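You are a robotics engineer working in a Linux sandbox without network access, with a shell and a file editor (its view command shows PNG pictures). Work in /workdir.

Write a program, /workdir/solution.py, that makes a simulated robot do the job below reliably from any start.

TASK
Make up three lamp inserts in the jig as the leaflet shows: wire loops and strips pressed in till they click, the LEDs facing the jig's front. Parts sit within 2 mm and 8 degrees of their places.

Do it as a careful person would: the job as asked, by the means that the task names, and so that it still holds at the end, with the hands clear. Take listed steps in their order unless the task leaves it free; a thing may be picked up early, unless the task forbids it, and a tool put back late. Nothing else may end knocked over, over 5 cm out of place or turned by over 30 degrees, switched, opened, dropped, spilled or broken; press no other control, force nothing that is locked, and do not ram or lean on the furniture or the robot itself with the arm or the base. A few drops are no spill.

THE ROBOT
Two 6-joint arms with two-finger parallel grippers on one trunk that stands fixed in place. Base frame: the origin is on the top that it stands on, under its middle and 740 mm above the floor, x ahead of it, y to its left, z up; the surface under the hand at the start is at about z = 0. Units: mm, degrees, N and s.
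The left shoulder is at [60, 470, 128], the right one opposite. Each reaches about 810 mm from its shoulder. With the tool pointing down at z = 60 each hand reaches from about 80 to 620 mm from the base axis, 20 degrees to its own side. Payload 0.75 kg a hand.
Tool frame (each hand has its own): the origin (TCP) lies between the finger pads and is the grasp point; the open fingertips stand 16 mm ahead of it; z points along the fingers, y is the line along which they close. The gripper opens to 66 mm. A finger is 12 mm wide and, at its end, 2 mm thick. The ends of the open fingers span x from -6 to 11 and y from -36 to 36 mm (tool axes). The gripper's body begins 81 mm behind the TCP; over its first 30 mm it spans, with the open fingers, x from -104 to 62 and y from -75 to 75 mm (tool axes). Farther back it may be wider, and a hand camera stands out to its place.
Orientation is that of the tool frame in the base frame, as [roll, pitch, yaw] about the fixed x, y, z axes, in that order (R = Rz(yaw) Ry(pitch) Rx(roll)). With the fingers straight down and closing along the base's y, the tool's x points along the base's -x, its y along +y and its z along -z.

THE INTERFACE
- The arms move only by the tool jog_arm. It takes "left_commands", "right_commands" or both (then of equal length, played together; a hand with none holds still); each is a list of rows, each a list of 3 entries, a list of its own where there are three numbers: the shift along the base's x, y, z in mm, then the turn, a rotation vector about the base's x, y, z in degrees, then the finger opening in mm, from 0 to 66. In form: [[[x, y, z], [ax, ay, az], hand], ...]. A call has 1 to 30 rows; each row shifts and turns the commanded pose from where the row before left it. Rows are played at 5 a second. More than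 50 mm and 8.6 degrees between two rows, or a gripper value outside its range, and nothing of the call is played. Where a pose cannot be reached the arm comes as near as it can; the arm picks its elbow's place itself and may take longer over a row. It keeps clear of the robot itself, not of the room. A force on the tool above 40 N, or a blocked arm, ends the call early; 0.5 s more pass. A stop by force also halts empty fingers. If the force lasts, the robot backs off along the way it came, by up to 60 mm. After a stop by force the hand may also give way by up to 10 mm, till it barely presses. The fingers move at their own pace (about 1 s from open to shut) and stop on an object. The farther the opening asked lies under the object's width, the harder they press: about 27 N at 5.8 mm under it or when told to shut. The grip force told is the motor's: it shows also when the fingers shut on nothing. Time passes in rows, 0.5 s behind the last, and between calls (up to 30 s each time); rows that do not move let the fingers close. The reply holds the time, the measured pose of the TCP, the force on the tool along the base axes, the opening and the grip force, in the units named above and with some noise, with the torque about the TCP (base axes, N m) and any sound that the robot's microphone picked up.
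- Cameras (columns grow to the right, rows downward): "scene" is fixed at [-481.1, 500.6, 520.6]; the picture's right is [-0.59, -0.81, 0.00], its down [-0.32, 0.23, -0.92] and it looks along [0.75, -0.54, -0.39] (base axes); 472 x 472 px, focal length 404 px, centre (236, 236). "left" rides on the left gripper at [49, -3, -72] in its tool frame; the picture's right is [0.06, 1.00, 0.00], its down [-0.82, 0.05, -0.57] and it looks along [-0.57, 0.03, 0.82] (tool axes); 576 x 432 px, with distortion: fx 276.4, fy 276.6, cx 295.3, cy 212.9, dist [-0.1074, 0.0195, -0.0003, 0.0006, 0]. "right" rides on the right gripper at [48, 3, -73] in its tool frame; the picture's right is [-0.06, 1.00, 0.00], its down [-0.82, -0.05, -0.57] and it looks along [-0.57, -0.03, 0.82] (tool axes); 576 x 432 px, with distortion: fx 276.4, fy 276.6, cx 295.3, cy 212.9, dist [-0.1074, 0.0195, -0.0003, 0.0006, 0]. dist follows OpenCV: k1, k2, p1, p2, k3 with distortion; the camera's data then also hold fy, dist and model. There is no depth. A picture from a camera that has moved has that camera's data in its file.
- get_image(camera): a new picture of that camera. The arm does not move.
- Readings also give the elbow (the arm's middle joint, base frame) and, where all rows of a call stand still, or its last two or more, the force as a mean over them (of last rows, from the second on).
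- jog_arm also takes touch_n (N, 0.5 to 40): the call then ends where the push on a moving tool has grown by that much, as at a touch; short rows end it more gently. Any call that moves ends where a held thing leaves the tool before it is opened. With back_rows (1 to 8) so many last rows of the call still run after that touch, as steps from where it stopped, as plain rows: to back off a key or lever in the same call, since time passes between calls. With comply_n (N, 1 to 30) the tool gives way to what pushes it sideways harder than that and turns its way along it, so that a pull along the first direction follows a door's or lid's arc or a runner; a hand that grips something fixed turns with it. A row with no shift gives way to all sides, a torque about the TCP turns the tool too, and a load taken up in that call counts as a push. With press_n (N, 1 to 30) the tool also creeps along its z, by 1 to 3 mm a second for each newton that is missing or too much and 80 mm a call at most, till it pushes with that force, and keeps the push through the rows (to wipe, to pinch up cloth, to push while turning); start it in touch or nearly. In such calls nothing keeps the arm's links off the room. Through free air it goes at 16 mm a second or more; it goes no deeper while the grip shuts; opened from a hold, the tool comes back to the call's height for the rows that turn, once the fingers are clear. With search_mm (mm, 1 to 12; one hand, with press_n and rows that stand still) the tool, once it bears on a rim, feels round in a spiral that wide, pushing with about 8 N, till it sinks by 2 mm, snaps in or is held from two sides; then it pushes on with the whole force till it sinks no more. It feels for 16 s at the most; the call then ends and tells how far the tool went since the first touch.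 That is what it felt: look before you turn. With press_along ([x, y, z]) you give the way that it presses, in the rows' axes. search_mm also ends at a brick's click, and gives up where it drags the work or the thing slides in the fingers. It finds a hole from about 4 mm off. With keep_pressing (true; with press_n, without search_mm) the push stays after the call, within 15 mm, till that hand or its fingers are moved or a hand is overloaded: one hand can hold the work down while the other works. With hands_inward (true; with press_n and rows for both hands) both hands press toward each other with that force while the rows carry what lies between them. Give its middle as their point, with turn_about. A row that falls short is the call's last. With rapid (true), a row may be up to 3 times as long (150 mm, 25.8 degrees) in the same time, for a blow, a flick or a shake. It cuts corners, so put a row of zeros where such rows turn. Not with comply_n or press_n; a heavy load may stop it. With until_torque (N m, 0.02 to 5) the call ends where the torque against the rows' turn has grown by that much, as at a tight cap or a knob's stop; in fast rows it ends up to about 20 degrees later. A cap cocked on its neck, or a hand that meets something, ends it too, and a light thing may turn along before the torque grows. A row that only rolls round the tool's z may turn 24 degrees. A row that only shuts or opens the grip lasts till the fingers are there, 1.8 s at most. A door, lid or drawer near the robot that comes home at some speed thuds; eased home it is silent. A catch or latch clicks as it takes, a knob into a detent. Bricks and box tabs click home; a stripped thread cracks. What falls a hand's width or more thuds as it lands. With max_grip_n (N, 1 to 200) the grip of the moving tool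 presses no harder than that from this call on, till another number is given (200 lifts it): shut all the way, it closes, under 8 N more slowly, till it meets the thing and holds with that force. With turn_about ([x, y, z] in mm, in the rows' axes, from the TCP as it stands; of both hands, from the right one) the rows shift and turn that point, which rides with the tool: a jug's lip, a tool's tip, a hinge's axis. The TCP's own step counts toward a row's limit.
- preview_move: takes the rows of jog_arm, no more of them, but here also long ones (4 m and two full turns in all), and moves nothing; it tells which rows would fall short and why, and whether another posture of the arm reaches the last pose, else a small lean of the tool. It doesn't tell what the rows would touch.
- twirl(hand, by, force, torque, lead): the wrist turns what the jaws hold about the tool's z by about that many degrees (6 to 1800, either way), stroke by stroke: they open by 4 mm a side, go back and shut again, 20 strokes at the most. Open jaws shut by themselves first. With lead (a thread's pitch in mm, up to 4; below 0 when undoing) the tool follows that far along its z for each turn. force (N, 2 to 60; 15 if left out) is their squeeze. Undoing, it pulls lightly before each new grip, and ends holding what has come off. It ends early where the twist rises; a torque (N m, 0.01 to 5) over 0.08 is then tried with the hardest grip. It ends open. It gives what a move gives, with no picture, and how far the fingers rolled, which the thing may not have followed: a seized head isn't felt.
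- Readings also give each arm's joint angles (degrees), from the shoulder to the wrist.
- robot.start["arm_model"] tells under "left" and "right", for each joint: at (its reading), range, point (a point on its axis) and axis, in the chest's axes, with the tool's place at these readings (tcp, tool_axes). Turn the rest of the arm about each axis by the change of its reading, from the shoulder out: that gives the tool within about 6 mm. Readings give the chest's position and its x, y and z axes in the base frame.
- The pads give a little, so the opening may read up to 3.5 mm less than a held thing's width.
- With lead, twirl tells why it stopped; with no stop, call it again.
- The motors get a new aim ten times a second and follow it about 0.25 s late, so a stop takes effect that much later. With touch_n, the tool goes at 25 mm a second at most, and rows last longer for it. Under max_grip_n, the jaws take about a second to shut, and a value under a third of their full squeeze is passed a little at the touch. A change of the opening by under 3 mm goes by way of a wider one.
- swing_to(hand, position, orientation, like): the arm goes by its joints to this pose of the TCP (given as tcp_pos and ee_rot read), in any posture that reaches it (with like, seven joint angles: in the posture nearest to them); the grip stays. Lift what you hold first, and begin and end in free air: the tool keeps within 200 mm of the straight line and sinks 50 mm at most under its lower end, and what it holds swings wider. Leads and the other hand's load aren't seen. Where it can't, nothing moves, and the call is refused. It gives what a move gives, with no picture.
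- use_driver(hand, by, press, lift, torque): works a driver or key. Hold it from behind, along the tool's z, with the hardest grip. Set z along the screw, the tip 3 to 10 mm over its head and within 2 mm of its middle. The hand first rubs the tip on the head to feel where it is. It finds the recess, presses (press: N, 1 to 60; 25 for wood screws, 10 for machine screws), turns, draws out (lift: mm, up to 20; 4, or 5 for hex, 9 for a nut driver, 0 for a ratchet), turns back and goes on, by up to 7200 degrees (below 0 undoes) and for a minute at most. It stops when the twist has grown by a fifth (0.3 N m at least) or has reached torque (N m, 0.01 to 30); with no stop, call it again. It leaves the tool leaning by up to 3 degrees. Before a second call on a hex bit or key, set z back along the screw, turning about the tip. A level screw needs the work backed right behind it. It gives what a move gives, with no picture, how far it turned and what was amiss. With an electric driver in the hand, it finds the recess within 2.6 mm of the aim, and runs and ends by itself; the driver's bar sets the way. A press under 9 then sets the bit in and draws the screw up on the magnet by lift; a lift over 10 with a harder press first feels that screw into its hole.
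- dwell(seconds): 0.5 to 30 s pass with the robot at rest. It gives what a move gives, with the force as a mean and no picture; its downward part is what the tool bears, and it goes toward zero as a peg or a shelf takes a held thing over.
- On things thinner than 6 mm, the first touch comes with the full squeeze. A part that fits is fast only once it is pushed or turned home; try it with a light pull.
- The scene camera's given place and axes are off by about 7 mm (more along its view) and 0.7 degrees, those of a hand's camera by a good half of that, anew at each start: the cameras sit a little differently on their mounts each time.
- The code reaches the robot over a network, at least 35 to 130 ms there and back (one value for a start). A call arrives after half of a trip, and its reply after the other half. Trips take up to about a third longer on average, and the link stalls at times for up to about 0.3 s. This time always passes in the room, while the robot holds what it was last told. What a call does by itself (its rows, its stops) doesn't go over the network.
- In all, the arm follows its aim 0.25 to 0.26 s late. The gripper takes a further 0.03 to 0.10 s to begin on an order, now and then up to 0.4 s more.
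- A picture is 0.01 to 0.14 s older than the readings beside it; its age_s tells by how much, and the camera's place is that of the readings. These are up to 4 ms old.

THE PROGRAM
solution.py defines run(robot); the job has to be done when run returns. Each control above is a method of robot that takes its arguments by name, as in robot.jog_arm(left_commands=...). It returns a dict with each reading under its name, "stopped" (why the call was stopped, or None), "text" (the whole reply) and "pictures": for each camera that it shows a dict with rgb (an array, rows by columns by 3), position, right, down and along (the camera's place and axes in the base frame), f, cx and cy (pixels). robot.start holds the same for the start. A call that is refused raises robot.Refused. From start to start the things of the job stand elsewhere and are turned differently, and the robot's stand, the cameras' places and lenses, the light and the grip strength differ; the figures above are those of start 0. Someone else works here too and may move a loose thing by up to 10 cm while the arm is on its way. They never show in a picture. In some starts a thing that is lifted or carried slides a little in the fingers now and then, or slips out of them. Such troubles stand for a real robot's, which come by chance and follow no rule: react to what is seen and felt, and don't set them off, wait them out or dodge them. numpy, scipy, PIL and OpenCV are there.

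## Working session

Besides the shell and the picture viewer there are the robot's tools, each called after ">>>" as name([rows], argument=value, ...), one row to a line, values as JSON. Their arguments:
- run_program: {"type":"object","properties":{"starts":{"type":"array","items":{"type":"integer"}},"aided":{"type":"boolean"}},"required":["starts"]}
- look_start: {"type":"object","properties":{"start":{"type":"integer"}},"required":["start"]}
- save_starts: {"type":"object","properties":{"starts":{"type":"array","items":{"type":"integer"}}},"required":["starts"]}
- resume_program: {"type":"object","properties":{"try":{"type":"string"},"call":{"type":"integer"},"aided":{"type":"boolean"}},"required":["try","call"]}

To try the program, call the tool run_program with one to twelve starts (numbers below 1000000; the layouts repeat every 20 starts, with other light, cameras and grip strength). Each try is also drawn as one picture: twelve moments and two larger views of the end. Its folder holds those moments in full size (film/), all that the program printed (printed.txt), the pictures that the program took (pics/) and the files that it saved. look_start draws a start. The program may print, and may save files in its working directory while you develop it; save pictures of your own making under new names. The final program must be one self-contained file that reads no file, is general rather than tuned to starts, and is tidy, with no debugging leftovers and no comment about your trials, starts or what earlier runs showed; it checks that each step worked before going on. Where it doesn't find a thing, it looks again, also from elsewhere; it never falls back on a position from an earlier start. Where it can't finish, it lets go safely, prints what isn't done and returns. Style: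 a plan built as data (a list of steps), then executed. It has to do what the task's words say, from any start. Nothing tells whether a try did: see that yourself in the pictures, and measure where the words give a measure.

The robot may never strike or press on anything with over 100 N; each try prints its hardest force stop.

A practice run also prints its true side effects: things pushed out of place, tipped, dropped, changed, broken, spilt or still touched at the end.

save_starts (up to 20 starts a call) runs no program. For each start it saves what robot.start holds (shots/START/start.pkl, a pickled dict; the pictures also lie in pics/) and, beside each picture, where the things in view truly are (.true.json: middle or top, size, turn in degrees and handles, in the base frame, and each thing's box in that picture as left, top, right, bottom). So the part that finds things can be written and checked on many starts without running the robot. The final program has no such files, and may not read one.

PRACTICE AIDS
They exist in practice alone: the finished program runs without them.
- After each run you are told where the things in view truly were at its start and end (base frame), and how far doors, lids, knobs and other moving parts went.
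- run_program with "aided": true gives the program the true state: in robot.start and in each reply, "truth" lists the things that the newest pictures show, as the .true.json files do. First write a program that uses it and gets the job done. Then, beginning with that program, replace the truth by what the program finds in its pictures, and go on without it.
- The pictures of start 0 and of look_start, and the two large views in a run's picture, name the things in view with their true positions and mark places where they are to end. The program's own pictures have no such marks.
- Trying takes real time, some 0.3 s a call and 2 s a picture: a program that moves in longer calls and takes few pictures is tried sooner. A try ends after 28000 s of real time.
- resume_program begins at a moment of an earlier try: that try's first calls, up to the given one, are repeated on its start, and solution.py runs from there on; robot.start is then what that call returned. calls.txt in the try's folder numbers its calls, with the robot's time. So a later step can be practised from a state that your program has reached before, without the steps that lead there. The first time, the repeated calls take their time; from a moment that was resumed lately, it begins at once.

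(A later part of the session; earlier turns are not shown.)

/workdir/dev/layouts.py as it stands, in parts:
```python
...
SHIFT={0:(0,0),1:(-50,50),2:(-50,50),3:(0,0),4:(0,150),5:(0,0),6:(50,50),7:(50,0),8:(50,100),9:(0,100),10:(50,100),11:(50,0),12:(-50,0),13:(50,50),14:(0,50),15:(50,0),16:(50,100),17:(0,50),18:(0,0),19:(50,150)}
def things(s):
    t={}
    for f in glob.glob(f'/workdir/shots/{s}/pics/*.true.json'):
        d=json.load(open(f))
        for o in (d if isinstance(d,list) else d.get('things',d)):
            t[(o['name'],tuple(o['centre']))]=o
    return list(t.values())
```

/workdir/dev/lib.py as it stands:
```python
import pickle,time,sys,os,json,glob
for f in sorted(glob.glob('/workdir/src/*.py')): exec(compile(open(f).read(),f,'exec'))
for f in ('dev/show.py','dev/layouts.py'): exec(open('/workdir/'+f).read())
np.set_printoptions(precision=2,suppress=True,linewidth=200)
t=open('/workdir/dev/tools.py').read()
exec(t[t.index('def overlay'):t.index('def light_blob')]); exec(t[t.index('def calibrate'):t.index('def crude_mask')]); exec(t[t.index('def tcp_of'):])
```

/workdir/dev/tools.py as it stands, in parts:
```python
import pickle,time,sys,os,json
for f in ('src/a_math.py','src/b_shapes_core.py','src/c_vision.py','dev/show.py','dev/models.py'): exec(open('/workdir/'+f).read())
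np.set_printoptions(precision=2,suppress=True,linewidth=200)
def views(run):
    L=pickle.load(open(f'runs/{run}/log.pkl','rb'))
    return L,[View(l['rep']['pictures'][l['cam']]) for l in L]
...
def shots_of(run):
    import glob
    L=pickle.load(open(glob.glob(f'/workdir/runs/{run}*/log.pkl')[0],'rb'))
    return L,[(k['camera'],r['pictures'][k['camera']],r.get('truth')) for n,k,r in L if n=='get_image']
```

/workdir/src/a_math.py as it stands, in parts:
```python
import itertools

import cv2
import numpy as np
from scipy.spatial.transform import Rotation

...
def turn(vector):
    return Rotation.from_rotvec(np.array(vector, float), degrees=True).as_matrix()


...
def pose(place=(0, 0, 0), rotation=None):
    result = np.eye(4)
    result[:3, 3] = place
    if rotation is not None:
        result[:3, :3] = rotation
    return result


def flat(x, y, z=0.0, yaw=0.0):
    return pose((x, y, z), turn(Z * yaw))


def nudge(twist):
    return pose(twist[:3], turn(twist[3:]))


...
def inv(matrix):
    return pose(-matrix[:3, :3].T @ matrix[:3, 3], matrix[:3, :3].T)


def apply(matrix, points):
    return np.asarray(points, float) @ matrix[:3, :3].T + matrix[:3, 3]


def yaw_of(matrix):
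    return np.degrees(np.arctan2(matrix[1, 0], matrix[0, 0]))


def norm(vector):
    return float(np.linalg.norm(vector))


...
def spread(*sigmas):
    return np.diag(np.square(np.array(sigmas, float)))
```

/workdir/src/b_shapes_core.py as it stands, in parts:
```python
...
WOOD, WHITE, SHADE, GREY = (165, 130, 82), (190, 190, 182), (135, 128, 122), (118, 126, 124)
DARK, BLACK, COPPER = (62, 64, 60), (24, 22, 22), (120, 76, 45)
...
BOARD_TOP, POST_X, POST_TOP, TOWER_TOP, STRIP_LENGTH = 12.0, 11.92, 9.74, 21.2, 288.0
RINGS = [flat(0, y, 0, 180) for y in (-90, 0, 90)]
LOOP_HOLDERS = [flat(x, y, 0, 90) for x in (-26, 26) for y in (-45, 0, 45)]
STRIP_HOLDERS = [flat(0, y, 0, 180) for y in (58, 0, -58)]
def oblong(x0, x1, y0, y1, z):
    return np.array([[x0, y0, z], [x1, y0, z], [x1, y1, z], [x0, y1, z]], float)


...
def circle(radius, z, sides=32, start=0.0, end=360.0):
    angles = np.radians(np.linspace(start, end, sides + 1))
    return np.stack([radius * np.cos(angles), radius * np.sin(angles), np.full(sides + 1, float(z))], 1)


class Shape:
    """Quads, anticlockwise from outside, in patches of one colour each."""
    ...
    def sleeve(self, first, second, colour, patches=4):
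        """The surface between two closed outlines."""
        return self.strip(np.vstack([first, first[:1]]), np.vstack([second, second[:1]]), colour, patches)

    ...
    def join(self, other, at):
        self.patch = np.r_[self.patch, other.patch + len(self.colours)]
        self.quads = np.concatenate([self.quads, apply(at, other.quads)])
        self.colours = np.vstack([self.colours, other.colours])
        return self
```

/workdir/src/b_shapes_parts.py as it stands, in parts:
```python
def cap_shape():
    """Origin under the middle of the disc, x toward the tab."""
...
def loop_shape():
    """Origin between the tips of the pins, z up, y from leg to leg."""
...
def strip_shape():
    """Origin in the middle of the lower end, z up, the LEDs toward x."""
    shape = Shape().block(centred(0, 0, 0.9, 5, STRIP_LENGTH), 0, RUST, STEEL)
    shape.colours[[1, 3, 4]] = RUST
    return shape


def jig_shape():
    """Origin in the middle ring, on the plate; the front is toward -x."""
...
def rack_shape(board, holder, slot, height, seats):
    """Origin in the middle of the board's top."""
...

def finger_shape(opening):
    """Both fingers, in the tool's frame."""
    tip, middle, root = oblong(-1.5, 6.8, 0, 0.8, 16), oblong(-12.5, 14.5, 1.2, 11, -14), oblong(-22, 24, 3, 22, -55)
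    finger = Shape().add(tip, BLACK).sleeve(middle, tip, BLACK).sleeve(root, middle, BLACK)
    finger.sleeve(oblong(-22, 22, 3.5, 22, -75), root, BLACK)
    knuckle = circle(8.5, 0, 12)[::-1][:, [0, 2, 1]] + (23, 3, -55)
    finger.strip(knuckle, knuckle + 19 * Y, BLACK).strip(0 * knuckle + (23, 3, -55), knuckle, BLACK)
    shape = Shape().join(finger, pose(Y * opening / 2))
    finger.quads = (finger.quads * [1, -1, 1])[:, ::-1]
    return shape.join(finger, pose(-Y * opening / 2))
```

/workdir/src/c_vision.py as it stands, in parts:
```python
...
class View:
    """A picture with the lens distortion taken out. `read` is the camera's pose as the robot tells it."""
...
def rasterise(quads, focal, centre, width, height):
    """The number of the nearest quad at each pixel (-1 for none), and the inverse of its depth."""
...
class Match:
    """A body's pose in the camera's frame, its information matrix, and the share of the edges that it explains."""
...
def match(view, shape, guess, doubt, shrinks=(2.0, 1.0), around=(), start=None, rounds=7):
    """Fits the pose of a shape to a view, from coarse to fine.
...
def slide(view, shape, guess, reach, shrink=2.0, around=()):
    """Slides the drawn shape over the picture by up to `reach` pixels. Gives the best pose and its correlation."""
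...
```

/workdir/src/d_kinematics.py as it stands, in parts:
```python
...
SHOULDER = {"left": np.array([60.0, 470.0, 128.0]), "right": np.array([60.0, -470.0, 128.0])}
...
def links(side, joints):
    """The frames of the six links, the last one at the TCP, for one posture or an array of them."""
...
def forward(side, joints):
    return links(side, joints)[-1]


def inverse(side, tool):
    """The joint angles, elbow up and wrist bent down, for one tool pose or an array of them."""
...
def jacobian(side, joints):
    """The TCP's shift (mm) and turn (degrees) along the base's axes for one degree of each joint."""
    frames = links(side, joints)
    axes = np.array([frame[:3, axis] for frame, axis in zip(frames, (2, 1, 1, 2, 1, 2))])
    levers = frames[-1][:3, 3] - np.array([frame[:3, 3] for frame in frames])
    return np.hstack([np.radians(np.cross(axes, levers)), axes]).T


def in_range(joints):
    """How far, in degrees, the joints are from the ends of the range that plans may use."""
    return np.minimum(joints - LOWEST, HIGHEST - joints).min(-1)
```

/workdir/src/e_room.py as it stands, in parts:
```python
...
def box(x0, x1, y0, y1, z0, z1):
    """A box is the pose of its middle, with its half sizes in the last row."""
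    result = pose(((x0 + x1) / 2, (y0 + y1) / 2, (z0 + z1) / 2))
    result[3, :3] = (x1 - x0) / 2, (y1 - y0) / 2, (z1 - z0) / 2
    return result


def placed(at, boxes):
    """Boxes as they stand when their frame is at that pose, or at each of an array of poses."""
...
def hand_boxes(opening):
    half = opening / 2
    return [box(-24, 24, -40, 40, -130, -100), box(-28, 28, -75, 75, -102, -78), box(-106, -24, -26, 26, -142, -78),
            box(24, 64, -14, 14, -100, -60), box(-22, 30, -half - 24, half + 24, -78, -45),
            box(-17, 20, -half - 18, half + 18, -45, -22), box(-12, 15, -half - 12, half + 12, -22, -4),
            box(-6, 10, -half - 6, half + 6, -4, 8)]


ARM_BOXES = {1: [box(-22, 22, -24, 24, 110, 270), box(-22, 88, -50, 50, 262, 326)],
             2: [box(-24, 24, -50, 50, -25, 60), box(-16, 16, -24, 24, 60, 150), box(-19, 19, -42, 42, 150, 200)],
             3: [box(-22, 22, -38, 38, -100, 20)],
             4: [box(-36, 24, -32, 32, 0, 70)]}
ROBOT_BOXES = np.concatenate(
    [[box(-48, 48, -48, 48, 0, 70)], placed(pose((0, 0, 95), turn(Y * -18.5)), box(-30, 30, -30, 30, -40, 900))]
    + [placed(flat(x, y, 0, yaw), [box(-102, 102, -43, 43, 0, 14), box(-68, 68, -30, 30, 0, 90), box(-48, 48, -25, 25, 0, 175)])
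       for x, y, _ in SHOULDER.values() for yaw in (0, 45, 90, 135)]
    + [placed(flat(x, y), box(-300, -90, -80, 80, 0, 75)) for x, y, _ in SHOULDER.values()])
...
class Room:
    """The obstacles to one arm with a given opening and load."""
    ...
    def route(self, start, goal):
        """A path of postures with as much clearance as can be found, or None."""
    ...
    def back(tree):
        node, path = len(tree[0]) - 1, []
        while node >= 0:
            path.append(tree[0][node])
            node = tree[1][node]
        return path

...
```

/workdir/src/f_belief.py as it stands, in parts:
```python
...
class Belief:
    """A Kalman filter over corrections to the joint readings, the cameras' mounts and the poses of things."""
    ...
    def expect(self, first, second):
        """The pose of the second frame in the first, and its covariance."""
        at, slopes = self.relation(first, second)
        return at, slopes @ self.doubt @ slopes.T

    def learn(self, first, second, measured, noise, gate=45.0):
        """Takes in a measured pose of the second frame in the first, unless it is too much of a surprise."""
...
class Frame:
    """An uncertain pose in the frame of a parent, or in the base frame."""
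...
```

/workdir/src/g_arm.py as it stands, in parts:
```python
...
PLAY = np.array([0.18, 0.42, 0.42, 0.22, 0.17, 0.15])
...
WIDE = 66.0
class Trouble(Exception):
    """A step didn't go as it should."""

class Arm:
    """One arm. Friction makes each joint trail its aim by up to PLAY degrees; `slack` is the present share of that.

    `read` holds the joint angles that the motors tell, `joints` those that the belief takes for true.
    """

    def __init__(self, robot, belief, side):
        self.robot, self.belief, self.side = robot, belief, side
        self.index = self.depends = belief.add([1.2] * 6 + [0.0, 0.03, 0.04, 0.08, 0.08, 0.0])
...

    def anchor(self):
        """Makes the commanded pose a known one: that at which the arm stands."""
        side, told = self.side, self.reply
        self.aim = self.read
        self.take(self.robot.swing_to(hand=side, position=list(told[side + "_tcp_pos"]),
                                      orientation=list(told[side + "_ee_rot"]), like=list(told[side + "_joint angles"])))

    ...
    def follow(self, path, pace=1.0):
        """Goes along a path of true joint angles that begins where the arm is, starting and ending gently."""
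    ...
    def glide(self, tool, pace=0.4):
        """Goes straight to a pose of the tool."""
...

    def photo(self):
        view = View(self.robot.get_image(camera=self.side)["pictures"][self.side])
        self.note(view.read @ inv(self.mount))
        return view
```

```bash
cd /workdir; python - <<'E'
s=open('src/b_shapes_parts.py').read()
s=s[:s.index('def finger_shape')]+'''def finger_shape(opening):
    """Both fingers, in the tool's frame."""
    tip, middle = oblong(-1.3, 8.6, 0, 2, 16), oblong(-16.2, 16.7, 4.1, 20, -25)
    root, carriage = oblong(-27, 25, 7, 25, -55), oblong(-27, 25, 7, 25, -75)
    finger = Shape().add(tip, BLACK).sleeve(middle, tip, BLACK).sleeve(root, middle, BLACK).sleeve(carriage, root, BLACK)
    shape = Shape().join(finger, pose(Y * opening / 2))
    finger.quads = (finger.quads * [1, -1, 1])[:, ::-1]
    return shape.join(finger, pose(-Y * opening / 2))


def finger_edges(opening):
    """Points on the edges that a hand's camera sees as the outline of its fingers, and those edges' directions."""
    edges = (((16.74, 20.05, -25), (8.57, 2.05, 16), 24), ((7.7, 0, 16), (-0.4, 0, 16), 5), ((-1.28, -0.09, 16), (-21.65, 5.61, -40), 24))
    points, directions = [], []
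    for sign, (first, last, count) in itertools.product((1, -1), edges):
        line = (np.linspace(first, last, count + 2)[1:-1] + Y * opening / 2) * [1, sign, 1]
        points.append(line)
        directions.append(np.gradient(line, axis=0) * sign)
    return np.concatenate(points), np.concatenate(directions)


def leaflet_shape():
    """Origin in the middle of the face's lower edge; it faces -x and leans back."""
    return Shape().join(Shape().add(oblong(0, 297, -210, 210, 0), WHITE), pose(rotation=turn(Y * -63)))
'''
open('src/b_shapes_parts.py','w').write(s)
s=open('src/a_math.py').read().replace("from scipy.spatial","from scipy.optimize import least_squares\nfrom scipy.spatial").replace("import itertools\n","import itertools\nfrom functools import cached_property\n")
open('src/a_math.py','w').write(s)
s=open('src/c_vision.py').read()
s+='''

def fit_fingers(views, opening, guess):
    """The tool's pose in the camera's frame, from the outline of the dark fingers against changing backgrounds."""
    view, (points, directions) = views[0], finger_edges(opening)
    light = np.max([np.square(each.image.mean(2)) for each in views], 0)
    twist = np.zeros(6)
    for reach in (30, 14, 6, 3):
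        pixels = view.pixels(apply(guess @ nudge(twist), points))
        along = view.pixels(apply(guess @ nudge(twist), points + 0.1 * directions)) - pixels
        outward = along[:, ::-1] * [-1, 1] / np.linalg.norm(along, axis=1, keepdims=True)
        steps = np.arange(-reach, reach + 0.1, 0.25)
        lines = (pixels[:, None] + outward[:, None] * steps[:, None]).astype(np.float32)
        profiles = cv2.remap(light, lines[..., 0], lines[..., 1], cv2.INTER_LINEAR, borderMode=cv2.BORDER_REPLICATE)
        rise = cv2.GaussianBlur(np.gradient(profiles, axis=1), (0, 0), 4, sigmaY=0.01)
        edge, weights = lines[np.arange(len(lines)), rise.argmax(1)], np.clip(rise.max(1) / 0.005, 0, 1) * 6 / reach

        def misfit(trial):
            off = ((view.pixels(apply(guess @ nudge(trial), points)) - edge) * outward).sum(1)
            return np.r_[off * weights, trial / (3, 3, 3, 0.6, 0.6, 0.6)]

        result = least_squares(misfit, twist, loss="cauchy")
        twist = result.x
    return guess @ nudge(twist) if np.percentile(np.abs(result.fun), 70) < 1 else None
'''
open('src/c_vision.py','w').write(s)

s=open('src/g_arm.py').read()
a=s.index('class Arm:'); b=s.index('    def anchor')
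s=s[:a]+'''class Posture:
    """An arm at one moment. `read` holds the joint angles that the motors tell, `joints` those taken for true."""

    def __init__(self, belief, side, depends, tool):
        self.belief, self.side, self.depends = belief, side, depends
        self.note(tool)

    def note(self, tool):
        self.read = inverse(self.side, tool)
        self.levers = jacobian(self.side, self.read)[2]

    def offsets(self, levers):
        constant, sag = self.belief.mean[self.depends].reshape(2, 6)
        return constant + sag * levers

    def as_read(self, joints):
        return joints - self.offsets(jacobian(self.side, joints)[2])

    @property
    def joints(self):
        return self.read + self.offsets(self.levers)

    @property
    def at(self):
        return forward(self.side, self.joints)


class Arm(Posture):
    """One arm. Friction makes each joint trail its aim by up to PLAY degrees; `slack` is how far it trails now."""

    def __init__(self, robot, belief, side):
        super().__init__(belief, side, belief.add([1.2] * 6 + [0, 0.03, 0.04, 0.08, 0.08, 0]), tool_in(robot.start, side))
        self.robot, self.opening, self.slack, self.heard = robot, WIDE, np.zeros(6), []
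        self.take(robot.start)
        self.aim = self.read
        self.mount = inv(tool_in(robot.start, side)) @ View(robot.start["pictures"][side]).read
        self.camera = Frame(belief, self.mount, (3, 3, 3, 0.4, 0.4, 0.4), self)

    def take(self, reply):
        self.reply = reply
        self.note(tool_in(reply, self.side))
        self.width, self.squeeze = reply[self.side + "_gripper_width"], reply[self.side + "_finger_force"]

'''+s[b:]
s=s.replace('class Posture:','''def tool_in(reply, side):
    return pose(reply[side + "_tcp_pos"], Rotation.from_euler("xyz", reply[side + "_ee_rot"], degrees=True).as_matrix())


class Posture:''')
s=s[:s.index('    def photo')]+'''    def photo(self):
        return Photo(self, self.robot.get_image(camera=self.side)["pictures"][self.side])


class Photo(View):
    """A hand camera's view. Its pose follows what is learnt about the arm later on."""

    def __init__(self, arm, shot):
        super().__init__(shot)
        arm.note(self.read @ inv(arm.mount))
        self.arm, self.width, self.inside = arm, arm.width, self.usable
        self.posture = Posture(arm.belief, arm.side, arm.depends, self.read @ inv(arm.mount))
        self.depends = arm.camera.depends
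        self.hide_fingers()

    @property
    def at(self):
        return self.posture.at @ self.arm.camera.local

    def hide_fingers(self):
        quads = apply(inv(self.arm.camera.local), finger_shape(self.width).quads)
        fingers = rasterise(quads, self.f, self.centre, *self.size)[0] >= 0
        self.usable = self.inside & (cv2.dilate(fingers.astype(np.uint8), np.ones((3, 3), np.uint8)) == 0)

    @cached_property
    def features(self):
        """Maps of how much bluer than the table a pixel is, and whether it is pale or of the table's colour."""
        logs = np.log(np.maximum(cv2.GaussianBlur(self.image, (0, 0), 1.0), 0.02))
        sample = logs[::4, ::4][self.usable[::4, ::4]]
        tint = sample[:, 2] - sample[:, 0]
        red, green, blue = np.moveaxis(logs - np.median(sample[tint <= np.percentile(tint, 25)], 0), -1, 0)
        tint = blue - red

        def ramp(values, none, full):
            return np.clip((values - none) / (full - none), 0, 1)

        maps = {"blue": ramp(tint, 0, 0.6), "wood": ramp(tint, 0.18, 0.1) * ramp(red, -0.6, -0.45),
                "pale": ramp(tint, 0.08, 0.24) * ramp(green - (red + blue) / 2, -0.13, -0.07) * ramp(blue, 0.05, 0.3)}
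        return {name: np.where(self.usable, values, np.nan).astype(np.float32) for name, values in maps.items()}
'''
open('src/g_arm.py','w').write(s)
E
cat > src/h_things.py <<'E'


# ---------------------------------------------------------------- the things of the job, and how to find them

CELL = 4.0
GRID = np.stack(np.meshgrid(np.arange(-160, 860, CELL), np.arange(-640, 880, CELL), [0.0], indexing="ij"), -1)[:, :, 0]
STANDING = (25, 25, 0.2, 0.1, 0.1, 6)


class Kind:
    """A shape, the boxes to keep clear of, and pairs of points at which a feature is high and low."""

    def __init__(self, name, shape, boxes, feature=None, probes=(), height=0.0):
        self.name, self.shape, self.boxes = name, shape, np.array(boxes)
        self.feature, self.probes, self.height = feature, np.array(probes, float), height


def rim_probes(high, low, z, count):
    return np.stack([circle(high, z, count)[1:], circle(low, z, count)[1:]], 1)


def around_seats(seats, probes):
    return np.concatenate([apply(seat, probes) for seat in seats])


def leaflet_probes():
    def on_face(up, y):
        return 0.454 * up, y, 0.891 * up

    foot = [(on_face(9, y), (-8, y, 0)) for y in np.linspace(-195, 195, 9)]
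    sides = [(on_face(up, 203 * sign), on_face(up, 218 * sign)) for up in (9, 45, 90, 160, 230, 288) for sign in (1, -1)]
    return foot + sides + [(on_face(288, y), on_face(306, y)) for y in np.linspace(-195, 195, 5)]


JIG = Kind("jig", jig_shape(), [box(-52, 44, -140, 140, -12, 7)], "blue",
           around_seats(RINGS, np.concatenate([rim_probes(24.5, 14, 5, 6), rim_probes(24.5, 35, 5, 7)])), BOARD_TOP)
LOOP_RACK = Kind("loop rack", rack_shape((52, 74.7), (3.42, 10.63), (1.1, 8.4), 5.28, LOOP_HOLDERS),
                 [box(-52, 52, -75, 75, -12, 6)], "blue",
                 around_seats(LOOP_HOLDERS, [((0, y / 8, 5), (x, y, 5)) for x, y in ((22, 0), (-22, 0), (0, 26), (0, -26))]), BOARD_TOP)
STRIP_RACK = Kind("strip rack", rack_shape((24, 84), (4.4, 9.5), (1.6, 6.5), 28.2, STRIP_HOLDERS),
                  [box(-24, 24, -84, 84, -12, 0), box(-5, 5, -68, 68, 0, 29)], "blue",
                  around_seats(STRIP_HOLDERS, [((0, 0, 14), (x, y, 14)) for x, y in ((24, 0), (-24, 0), (0, 29), (0, -29))]), BOARD_TOP)
LEAFLET = Kind("leaflet", leaflet_shape(),
               [*placed(pose(rotation=turn(Y * -63)), box(-5, 302, -218, 218, -70, 6)), box(50, 200, -218, 218, 0, 60)],
               "pale", leaflet_probes())
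CAP = Kind("cap", cap_shape(), [box(-21, 25, -19, 19, 0, 4), box(-15, 15, -13, 13, 0, 13), box(-4, 4, -8, 8, 0, 21.5)], "pale",
           np.concatenate([rim_probes(17, 30, 4, 12), rim_probes(8, 34, 4, 5)]))
LOOP = Kind("loop", loop_shape(), [box(-2, 2, -8, 8, 0, 25)])
STRIP = Kind("strip", strip_shape(), [box(-3, 3, -6, 6, 0, 90), box(-7, 7, -11, 11, 90, 292)])


class Thing(Frame):
    def __init__(self, kind, belief, local, sigmas, parent=None):
        super().__init__(belief, local, sigmas, parent)
        self.kind = kind


def layer(photo, feature, height, farthest=750.0):
    """A feature of a photo as it shows on the grid at one height; NaN where it doesn't."""
    points = apply(inv(photo.at), GRID + Z * height)
    pixels = photo.pixels(points).astype(np.float32)
    pixels[(points[..., 2] < 30) | (np.linalg.norm(points, axis=-1) > farthest)] = -9
    return cv2.remap(photo.features[feature], pixels, None, cv2.INTER_NEAREST, borderValue=np.nan)


def votes(photo, kind, yaws):
    """For each yaw and each place on the grid, the mean contrast between a kind's probes."""
    layers = {z: layer(photo, kind.feature, z + kind.height) for z in np.unique(kind.probes[..., 2])}
    margin = int(np.linalg.norm(kind.probes[..., :2], axis=-1).max() / CELL) + 2
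    layers = {z: np.pad(values, margin, constant_values=np.nan) for z, values in layers.items()}
    result = np.zeros((len(yaws), *GRID.shape[:2]), np.float32)
    for total, yaw in zip(result, yaws):
        corners = np.rint(apply(flat(0, 0, 0, yaw), kind.probes)[..., :2] / CELL).astype(int) + margin
        for pair, heights in zip(corners, kind.probes[..., 2]):
            high, low = (layers[z][x:x + GRID.shape[0], y:y + GRID.shape[1]] for (x, y), z in zip(pair, heights))
            total += cv2.patchNaNs(high - low, 0)
    return result / len(kind.probes)


def peaks(scores, yaws, height, count):
    """The best scores and their poses, no two close together."""
    best, found = scores.max(0), []
    for _ in range(count):
        x, y = np.unravel_index(best.argmax(), best.shape)
        found.append((float(best[x, y]), flat(*GRID[x, y, :2], height, yaws[scores[:, x, y].argmax()])))
        best[max(x - 7, 0):x + 8, max(y - 7, 0):y + 9] = 0
    return found


def covered(boxes, margin):
    """The places on the grid that lie under any of these boxes, if it comes near the table."""
    result = np.zeros(GRID.shape[:2], bool)
    for each in boxes:
        result |= (np.abs((GRID + 5 * Z - each[:3, 3]) @ each[:3, :3]) < each[3, :3] + margin).all(-1)
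    return result


def extent(photo, shape, at):
    """How large a shape shows in a photo, in pixels, and the share of it that can be used."""
    points = apply(at, shape.corners[::3])
    pixels = np.rint(photo.pixels(points)).astype(int)
    inside = (points[:, 2] > 20) & (pixels >= 0).all(1) & (pixels < photo.size).all(1)
    if not inside.any():
        return 0.0, 0.0
    span = np.ptp(np.clip(pixels[points[:, 2] > 20], 0, photo.size), axis=0)
    return float(np.sqrt(span.prod())), photo.usable[pixels[inside, 1], pixels[inside, 0]].sum() / len(points)


def locate(photo, shape, guess, doubt, around=()):
    """Matches a shape to a photo, first sliding it about if the guess is too vague."""
    size, share = extent(photo, shape, guess)
    if share < 0.2:
        return Match(guess)
    fine, start = max(1.0, size / 120), None
    reach = 3 * np.sqrt(np.trace(doubt[:3, :3]) / 2) * photo.f / max(guess[2, 3], 50)
    if reach > 2.5 * fine:
        start, _ = slide(photo, shape, guess, min(reach + 2, 70), fine * (1.6 if size > 60 else 1), around)
    shrinks = (2 * fine, fine) if size > 50 else (fine,)
    return match(photo, shape, guess, 6 * doubt + spread(*[0.4] * 6), shrinks, around, start)


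def noise_of(found):
    """The covariance of a match, with what the model's flaws add."""
    far, axes = norm(found.at[:3, 3]), found.at[:3, :3]
    sight = axes.T @ found.at[:3, 3] / far
    flaws = spread(*[0.08 + 0.0007 * far] * 3, *[0.15 + 25 / np.sqrt(found.area + 1)] * 3)
    flaws[:3, :3] += np.outer(sight, sight) * (far * (0.002 + 0.25 / np.sqrt(found.area + 1))) ** 2
    return np.linalg.inv(found.information + np.eye(6) * 1e-4) + flaws
E
cat > src/i_bench.py <<'E'


# ---------------------------------------------------------------- the bench as a whole

DOWN = np.diag([-1.0, 1.0, -1.0])
ALOFT = 350.0
# side, bearing and distance from the shoulder, lean of the tool, and its roll
LOOKOUTS = [("left", -45, 380, 30, 150), ("left", -10, 260, 0, 45), ("left", -50, 320, 0, -45),
            ("right", 60, 330, 10, 0), ("right", 40, 260, 0, 0), ("right", 30, 380, 30, -150),
            ("left", -60, 340, 10, 0), ("left", 0, 260, 30, -150), ("left", -75, 300, 0, -90),
            ("right", 70, 380, 15, -150), ("left", -20, 400, 25, 90), ("left", -40, 260, 0, 120)]


class Bench:
    """The two arms and all that is known of the things around them."""

    def __init__(self, robot):
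        self.belief = Belief()
        self.arms = {side: Arm(robot, self.belief, side) for side in SHOULDER}
        self.things, self.photos = [], []
        self.walls = [box(-900, 900, 595, 900, 0, 900)]
        self.unknown = [box(240, 900, -900, 900, 0, 305), box(-900, 900, -900, 900, -50, 100)]

    def all(self, kind):
        return [thing for thing in self.things if thing.kind is kind]

    def add(self, kind, local, sigmas, parent=None):
        self.things.append(Thing(kind, self.belief, local, sigmas, parent))
        return self.things[-1]

    def held(self, arm):
        return next((thing for thing in self.things if thing.parent is arm), None)

    # ---- moving

    def room(self, arm, opening=None, load=None, without=()):
        """The room that an arm has, by default with its present opening and load."""
        other = next(each for each in self.arms.values() if each is not arm)
        frames = links(other.side, other.joints)
        boxes = [ROBOT_BOXES, self.walls + self.unknown + [box(-2000, 2000, -2000, 2000, -100, 0)]]
        boxes += [placed(frames[n], parts) for n, parts in {**ARM_BOXES, 5: hand_boxes(other.opening)}.items()]
        boxes += [placed(thing.at, thing.kind.boxes) for thing in self.things if thing.parent is not arm and thing not in without]
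        if load is None:
            held = self.held(arm)
            load = () if held is None else placed(held.local, held.kind.boxes)
        return Room(arm.side, np.concatenate(boxes), arm.opening if opening is None else opening, load)

    def travel(self, arm, tool, pace=1.0):
        path = self.room(arm).route(arm.joints, inverse(arm.side, tool))
        if path is None:
            raise Trouble(f"the {arm.side} arm has no free way")
        arm.follow(path, pace)

    def rise(self, arm):
        """Takes a hand straight up over all that stands on the bench, leaning it outward as far as that takes."""
        here, across = arm.at, turn(Z * arm.joints[0]) @ Y
        tools = [pose((*here[:2, 3], max(here[2, 3], ALOFT)), turn(-across * lean) @ here[:3, :3]) for lean in range(0, 60, 10)]
        arm.glide(max(tools, key=lambda tool: min(in_range(inverse(arm.side, tool)), 12)), 0.7)

    def look_out(self, side, bearing, distance, lean, roll):
        facing = turn(Z * bearing)
        place = SHOULDER[side] * [1, 1, 0] + facing @ (distance, 0, ALOFT)
        self.travel(self.arms[side], pose(place, facing @ turn(Y * -lean) @ DOWN @ turn(Z * roll)))
        return self.arms[side].photo()

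    # ---- seeing

    def scenery(self, photo, shape, at, without=()):
        """The other things that show near a shape, with their poses in the camera's frame."""
        def bounds(points):
            pixels = photo.pixels(points)
            return pixels.min(0), pixels.max(0)

        (low, high), camera, bodies = bounds(apply(at, shape.corners)), inv(photo.at), []
        for thing in self.things:
            if thing not in without and thing.kind is not LEAFLET:
                there = camera @ thing.at
                points = apply(there, thing.kind.shape.corners)
                first, last = bounds(points)
                if points[:, 2].max() > 20 and (first < high + 8).all() and (last > low - 8).all():
                    bodies.append((thing.kind.shape, there))
        return bodies

    def measure(self, photo, thing, least=0.3):
        """Matches a thing where it is expected, and learns from that. Tells whether it was there."""
        guess, doubt = self.belief.expect(photo, thing)
        found = locate(photo, thing.kind.shape, guess, doubt, self.scenery(photo, thing.kind.shape, guess, [thing]))
        return found.score > least and self.belief.learn(photo, thing, found.at, noise_of(found))

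    def calibrate_mount(self, arm, photos):
        found = fit_fingers(photos, photos[0].width, inv(arm.camera.local))
        if found is None or not self.belief.learn(arm.camera, arm, found, spread(0.3, 0.1, 0.35, 0.15, 0.25, 0.15)):
            raise Trouble(f"the {arm.side} camera doesn't show its fingers")
        for photo in photos:
            photo.hide_fingers()

    def find_fixture(self, kind, parts=None, seats=(), sigmas=()):
        """Looks for a fixture in the photos, and adds it with the parts that stand in it."""
        yaws, whole = np.arange(-40, 41, 4), Shape().join(kind.shape, np.eye(4))
        for seat in seats:
            whole.join(parts.shape, seat)
        hints = [(score, at, photo) for photo in self.photos for score, at in peaks(votes(photo, kind, yaws), yaws, kind.height, 2)]
        tried = []
        for score, at, photo in sorted(hints, key=lambda hint: -hint[0])[:4]:
            found = locate(photo, kind.shape, inv(photo.at) @ at, spread(4, 4, 8, 1.2, 1.2, 2),
                           [(parts.shape, inv(photo.at) @ at @ seat) for seat in seats])
            tried.append((found.score * score, score, found, at, photo))
        _, score, found, at, photo = max(tried, key=lambda each: each[0])
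        DEBUG(kind.name, [(round(t[1], 2), round(t[2].score, 2), t[3][:2, 3]) for t in tried])
        if score < 0.2 or found.score < 0.25:
            return
        fixture = self.add(kind, at, STANDING)
        for seat in seats:
            self.add(parts, seat, sigmas, fixture)
        self.belief.learn(photo, fixture, found.at, noise_of(found))
        for other in self.photos:
            if other is not photo and extent(other, kind.shape, inv(other.at) @ fixture.at)[1] > 0.55:
                self.measure(other, fixture)

    def find_leaflet(self):
        yaws = np.arange(-36, 37, 2)
        score, at = peaks(sum(votes(photo, LEAFLET, yaws) for photo in self.photos), yaws, 0, 1)[0]
        DEBUG("leaflet", score)
        if score > 0.6:
            self.add(LEAFLET, at, STANDING)

    def find_walls(self):
        """Takes all that lies beyond the table's far and left edges for walls."""
        wood = np.array([layer(photo, "wood", 0) for photo in self.photos])
        seen, wooden = (~np.isnan(wood)).sum(0), np.nansum(wood, 0)
        xs, ys = GRID[:, 0, 0], GRID[0, :, 1]

        def edge(places, seen, wooden):
            return places[(wooden > 0.45 * seen) & (wooden > 12)].max(initial=595)

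        left = edge(ys, seen[xs > 150][:100].sum(0), wooden[xs > 150][:100].sum(0))
        far = edge(xs, seen[:, (ys > 330) & (ys < left)].sum(1), wooden[:, (ys > 330) & (ys < left)].sum(1))
        self.walls = [box(-900, 1200, left + 4, 1200, 0, 900), box(far + 4, 1200, -1200, 1200, 0, 900)]

    def recognise_cap(self, photo, near, without=()):
        """Matches a cap that stands near a place, whichever way it is turned."""
        camera, reach = inv(photo.at), 9 * photo.f / norm(near - photo.at[:3, 3])
        around = self.scenery(photo, CAP.shape, camera @ pose(near), without)
        shrink = max(1.0, extent(photo, CAP.shape, camera @ pose(near))[0] / 40)
        slid = [slide(photo, CAP.shape, camera @ flat(*near, yaw), reach, shrink, around) for yaw in range(0, 360, 15)]
        first, second = sorted(slid, key=lambda each: -each[1])[:2]
        guesses = first[0], first[0] @ flat(0, 0, 0, 180), second[0]
        return max((locate(photo, CAP.shape, guess, spread(0.5, 0.5, 0.5, 0.5, 0.5, 4), around) for guess in guesses),
                   key=lambda found: found.score)

    def find_caps(self, photos):
        """Adds the caps on the table that show in these photos and aren't known yet."""
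        taken = covered(np.concatenate([ROBOT_BOXES, self.walls] + [placed(thing.at, thing.kind.boxes) for thing in self.things]), 12)
        hints = [(score, at[:3, 3], photo) for photo in photos for score, at in peaks(votes(photo, CAP, [0]) * ~taken, [0], 0, 4)]
        hints.sort(key=lambda hint: norm(hint[1] - hint[2].at[:3, 3]) / max(hint[0], 0.01))
        for score, near, photo in hints:
            if score > 0.35 and len(self.all(CAP)) < 3 and all(norm(cap.at[:3, 3] - near) > 35 for cap in self.all(CAP)):
                found = self.recognise_cap(photo, near)
                DEBUG("cap", round(score, 2), round(found.score, 2), (photo.at @ found.at)[:3, 3], yaw_of(photo.at @ found.at))
                if found.score > 0.3:
                    self.belief.learn(photo, self.add(CAP, flat(*near, yaw_of(photo.at @ found.at)), STANDING), found.at, noise_of(found))
E
cat > /tmp/a.py <<'E'
exec(open('dev/lib.py').read())
DEBUG=print
class Fake:
    def __init__(s,L): s.start=L[0][2]
for run in sys.argv[1:]:
    L,S=shots_of(run); t0=time.time(); print('==',run)
    b=Bench(Fake(L)); b.photos=[Photo(b.arms[S[i][0]],S[i][1]) for i in (1,2,3,5,6,7)]
    for a in b.arms.values(): b.calibrate_mount(a,[p for p in b.photos if p.arm is a])
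    b.find_fixture(JIG); b.find_fixture(LOOP_RACK,LOOP,LOOP_HOLDERS,(.5,.4,.1,1,3,2)); b.find_fixture(STRIP_RACK,STRIP,STRIP_HOLDERS,(.4,.4,.1,.8,.8,2))
    b.find_leaflet(); b.find_walls(); b.find_caps(b.photos)
    s=int(run.split('start')[1]) if 'start' in run else 1
    for t in b.things:
        if t.parent is None: print('  ',t.kind.name,(t.at@pose((96.5*(t.kind is LEAFLET),0,0)))[:3,3]-(np.r_[SHIFT[s],0] if t.kind.height else 0),round(yaw_of(t.at),1))
    print('  ',{(o['name'][-7:],*o['centre'][:2],o['yaw']) for _,_,T in S for o in T if o['name'] in('switch cap','insert leaflet')})
    print('  walls',b.walls[0][1,3]-b.walls[0][3,1]-SHIFT[s][1],b.walls[1][0,3]-b.walls[1][3,0]-SHIFT[s][0],'t',time.time()-t0)
E
export OMP_NUM_THREADS=1; python /tmp/a.py 007 008_start0 008_start2 008_start9 > /tmp/o1 2>&1 & python /tmp/a.py 008_start11 008_start12 008_start14 008_start19 > /tmp/o2 2>&1; wait; cat /tmp/o1 /tmp/o2
```

```text
== 007
jig [(0.43, 0.78, array([200.,  24.])), (0.4, 0.25, array([208., -64.])), (0.39, 0.8, array([204.,  40.])), (0.38, 0.71, array([196.,   8.]))]
loop rack [(0.79, 0.6, array([ 216., -228.])), (0.78, 0.54, array([ 216., -232.])), (0.59, 0.24, array([ 212., -184.])), (0.55, 0.4, array([ 216., -188.]))]
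strip rack [(0.94, 0.42, array([308., 332.])), (0.77, 0.35, array([316., 344.])), (0.77, 0.6, array([304., 324.])), (0.63, 0.41, array([308., 396.]))]
leaflet 3.2882156372070312
cap 0.91 0.79 [326.42  75.5   -1.39] -0.777486984751305
cap 0.84 0.79 [226.09 321.95  -1.42] 65.26140785096213
cap 0.8 0.72 [ 93.35 -15.35  -1.8 ] 85.31428857656121
   jig [269.55   1.08  12.03] 0.8
   loop rack [ 268.88 -274.12   11.99] 0.8
   strip rack [360.81 289.71  11.99] 0.8
   leaflet [488.26 -46.73   0.  ] -4.0
   cap [326.06  76.21  -0.  ] -0.8
   cap [226.03 321.82  -0.  ] 65.3
   cap [ 93.79 -16.27  -0.  ] 85.3
   {('leaflet', 485.0, -47.0, -94.0), ('tch cap', 329.0, 74.0, -2.0), ('tch cap', 93.0, -14.0, 83.0), ('tch cap', 230.0, 325.0, 64.0)}
  walls 614.0 686.0 t 4.606423616409302
== 008_start0
jig [(0.43, 0.66, array([268.,   4.])), (0.3, 0.1, array([252., -40.])), (0.29, 0.31, array([268., -88.])), (0.26, 0.77, array([252.,  52.]))]
loop rack [(0.75, 0.66, array([ 256., -276.])), (0.69, 0.56, array([ 264., -284.])), (0.54, 0.66, array([ 256., -232.])), (0.5, 0.41, array([ 260., -240.]))]
strip rack [(0.89, 0.41, array([360., 276.])), (0.83, 0.69, array([360., 272.])), (0.8, 0.49, array([364., 284.])), (0.63, 0.31, array([356., 332.]))]
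leaflet 2.8299152851104736
cap 0.96 0.89 [187.48 200.83  -0.25] -20.30855453532602
cap 0.88 0.86 [235.04 387.26   0.11] -172.64597430797613
cap 0.81 0.88 [89.36  7.17  0.72] 23.474717921843
   jig [263.35  -2.54  12.  ] -0.8
   loop rack [ 255.82 -277.51   11.99] -0.8
   strip rack [363.09 285.57  12.01] -0.8
   leaflet [489.63 -76.65   0.  ] 14.0
   cap [187.6  200.87  -0.  ] -20.3
   cap [235.   387.26   0.  ] -172.7
   cap [88.97  6.83  0.  ] 23.5
   {('tch cap', 97.0, 8.0, 22.0), ('tch cap', 232.0, 391.0, -173.0), ('leaflet', 498.0, -73.0, -74.0), ('tch cap', 193.0, 202.0, -19.0)}
  walls 612.0 696.0 t 4.762355804443359
== 008_start2
jig [(0.39, 0.76, array([216.,  36.])), (0.37, 0.26, array([216., -52.])), (0.35, 0.29, array([216., -52.])), (0.33, 0.79, array([216.,  36.]))]
loop rack [(0.83, 0.37, array([ 220., -232.])), (0.76, 0.64, array([ 220., -232.])), (0.59, 0.26, array([ 220., -188.])), (0.56, 0.44, array([ 220., -188.]))]
strip rack [(0.92, 0.49, array([316., 332.])), (0.76, 0.44, array([316., 340.])), (0.67, 0.73, array([312., 328.])), (0.64, 0.02, array([248., -40.]))]
leaflet 2.934218645095825
cap 0.92 0.85 [ 94.78 121.5    0.79] 90.22163213311016
cap 0.83 0.84 [ 98.45 304.78   0.25] -35.95418180500449
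cap 0.62 0.76 [399.89 288.11  -0.03] 130.237713600352
   jig [271.26  -0.92  12.03] 0.4
   loop rack [ 268.8  -275.46   11.98] 0.3
   strip rack [365.25 289.25  12.  ] 0.3
   leaflet [ 471.56 -102.57    0.  ] 8.0
   cap [ 94.62 122.12   0.  ] 90.3
   cap [ 98.35 304.78   0.  ] -35.9
   cap [399.91 288.08  -0.  ] 130.2
   {('tch cap', 397.0, 291.0, 128.0), ('tch cap', 92.0, 127.0, 89.0), ('tch cap', 99.0, 306.0, -38.0), ('leaflet', 466.0, -102.0, -81.0)}
  walls 622.0 698.0 t 4.969037055969238
== 008_start9
jig [(0.46, 0.81, array([252.,  84.])), (0.43, 0.63, array([268.,  96.])), (0.42, 0.7, array([268.,  96.])), (0.37, 0.26, array([248.,  -8.]))]
loop rack [(0.88, 0.46, array([ 264., -176.])), (0.81, 0.53, array([ 252., -168.])), (0.61, 0.18, array([ 264., -132.])), (0.6, 0.44, array([ 256., -124.]))]
strip rack [(0.95, 0.52, array([364., 380.])), (0.8, 0.35, array([368., 396.])), (0.67, 0.14, array([280., 152.])), (0.65, 0.42, array([364., 444.]))]
leaflet 3.2275407314300537
cap 0.91 0.87 [145.8  154.32  -0.2 ] 15.563178839922898
cap 0.71 0.74 [464.78 436.95   1.68] -90.78053579014009
cap 0.58 0.84 [189.91 415.17  -2.77] -179.44203140128133
   jig [270.18   2.23  12.01] 0.6
   loop rack [ 269.   -272.78   12.02] 0.5
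   strip rack [363.06 292.7   11.99] 0.6
   leaflet [548.5 140.    0. ] 0.0
   cap [145.94 154.33  -0.  ] 15.6
   cap [465.49 436.84   0.  ] -90.8
   cap [190.57 415.53  -0.  ] -179.4
   {('leaflet', 546.0, 138.0, -90.0), ('tch cap', 468.0, 431.0, -90.0), ('tch cap', 148.0, 154.0, 15.0), ('tch cap', 190.0, 415.0, 179.0)}
  walls 620.0 692.0 t 5.821631908416748
== 008_start11
jig [(0.53, 0.8, array([316.,  -8.])), (0.39, 0.69, array([340.,  -8.])), (0.37, 0.38, array([316.,  80.])), (0.32, 0.32, array([ 340., -100.]))]
loop rack [(0.74, 0.58, array([ 312., -272.])), (0.64, 0.56, array([ 308., -268.])), (0.54, 0.34, array([ 312., -228.])), (0.49, 0.33, array([ 308., -224.]))]
strip rack [(0.88, 0.27, array([404., 296.])), (0.86, 0.58, array([404., 296.])), (0.83, 0.81, array([400., 284.])), (0.8, 0.55, array([404., 288.]))]
leaflet 3.1714770793914795
cap 0.92 0.88 [181.13 -50.54   1.74] 123.85221433425463
cap 0.92 0.89 [407.14  74.02   0.47] 17.032521294160713
cap 0.66 0.54 [499.67 189.18   2.13] 135.27936354559034
   jig [264.12   4.22  11.99] 0.8
   loop rack [ 264.02 -269.66   12.02] 0.7
   strip rack [355.52 294.35  12.  ] 0.9
   leaflet [580.26 -89.27   0.  ] 4.0
   cap [181.23 -49.82   0.  ] 123.8
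   cap [407.11  73.93   0.  ] 16.9
   cap [500.49 188.81   0.  ] 135.3
   {('leaflet', 585.0, -99.0, -86.0), ('tch cap', 415.0, 70.0, 17.0), ('tch cap', 564.0, 252.0, 65.0), ('tch cap', 183.0, -50.0, 122.0)}
  walls 624.0 690.0 t 5.723178863525391
== 008_start12
jig [(0.49, 0.77, array([212.,  -4.])), (0.42, 0.75, array([208.,  -4.])), (0.41, 0.29, array([212., -92.])), (0.39, 0.29, array([212., -92.]))]
loop rack [(0.72, 0.67, array([ 216., -272.])), (0.69, 0.67, array([ 216., -272.])), (0.56, 0.52, array([ 216., -228.])), (0.49, 0.46, array([ 216., -228.]))]
strip rack [(0.91, 0.29, array([308., 284.])), (0.84, 0.62, array([308., 288.])), (0.79, 0.5, array([312., 296.])), (0.63, 0.33, array([308., 344.]))]
leaflet 2.723694086074829
cap 0.9 0.85 [422.5  258.94   0.43] 135.2755215184859
cap 0.78 0.81 [226.42 409.93  -1.36] -133.44655821710944
cap 0.83 0.63 [523.91 255.66   0.2 ] 179.95790920969293
   jig [267.55   4.67  12.  ] 0.8
   loop rack [ 267.23 -270.56   12.02] 0.8
   strip rack [359.3  294.84  11.98] 0.9
   leaflet [ 483.56 -126.57    0.  ] 8.0
   cap [422.63 258.9    0.  ] 135.3
   cap [226.67 410.1   -0.  ] -133.4
   cap [524.06 255.64   0.  ] 180.0
   {('tch cap', -15.0, 329.0, -173.0), ('leaflet', 483.0, -133.0, -82.0), ('tch cap', 427.0, 254.0, 134.0), ('tch cap', 232.0, 406.0, -134.0)}
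  walls 624.0 682.0 t 4.544130325317383
== 008_start14
jig [(0.57, 0.77, array([288.,  36.])), (0.43, 0.38, array([296., 124.])), (0.4, 0.68, array([272.,  48.])), (0.3, 0.26, array([272., -40.]))]
loop rack [(0.83, 0.4, array([ 256., -228.])), (0.77, 0.52, array([ 252., -212.])), (0.59, 0.23, array([ 256., -184.])), (0.54, 0.52, array([ 248., -164.]))]
strip rack [(0.93, 0.51, array([360., 332.])), (0.83, 0.38, array([364., 340.])), (0.68, 0.09, array([276.,  72.])), (0.67, 0.73, array([360., 320.]))]
leaflet 3.484548330307007
cap 0.88 0.87 [98.69  9.58 -0.44] 111.4359194862182
cap 0.85 0.88 [124.89 176.51   0.54] 56.617411128346326
cap 0.61 0.5 [533.46 250.85  -2.2 ] -45.12837499096978
   jig [266.69   2.36  12.  ] 0.0
   loop rack [ 264.12 -272.45   12.02] 0.2
   strip rack [361.87 290.03  11.99] 0.0
   leaflet [496.44 -27.37   0.  ] -2.0
   cap [98.79  9.3  -0.  ] 111.5
   cap [124.77 176.47   0.  ] 56.6
   cap [532.22 251.86  -0.  ] -45.1
   {('tch cap', 128.0, 176.0, 56.0), ('tch cap', 551.0, 240.0, -71.0), ('tch cap', 99.0, 11.0, 110.0), ('leaflet', 498.0, -27.0, -92.0)}
  walls 618.0 688.0 t 4.566732406616211
== 008_start19
jig [(0.53, 0.77, array([296., 152.])), (0.47, 0.65, array([308., 148.])), (0.41, 0.66, array([312., 140.])), (0.4, 0.23, array([296.,  64.]))]
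loop rack [(0.93, 0.58, array([ 324., -124.])), (0.86, 0.69, array([ 312., -120.])), (0.84, 0.54, array([ 312., -124.])), (0.74, 0.54, array([ 320., -124.]))]
strip rack [(0.84, 0.42, array([412., 440.])), (0.71, 0.04, array([328., 204.])), (0.71, 0.26, array([328.,  80.])), (0.6, 0.32, array([ 360., -424.]))]
leaflet 3.122958183288574
cap 0.9 0.85 [296.96 372.88   0.57] -102.09470981935392
cap 0.94 0.86 [181.5  256.25  -0.13] 104.47740133060064
cap 0.7 0.86 [215.68 421.11  -0.61] -173.53131661432684
   jig [270.52   0.92  12.05] 0.1
   loop rack [ 266.97 -274.51   11.99] 0.0
   strip rack [366.07 291.18  11.96] 0.1
   leaflet [547.03  79.24   0.  ] -10.0
   cap [297.   373.09   0.  ] -102.0
   cap [181.58 256.21   0.  ] 104.5
   cap [215.8 421.2  -0. ] -173.5
   {('tch cap', 180.0, 257.0, 104.0), ('tch cap', 213.0, 420.0, -174.0), ('leaflet', 544.0, 81.0, -100.0), ('tch cap', 296.0, 370.0, -103.0)}
  walls 618.0 694.0 t 5.030132293701172
```

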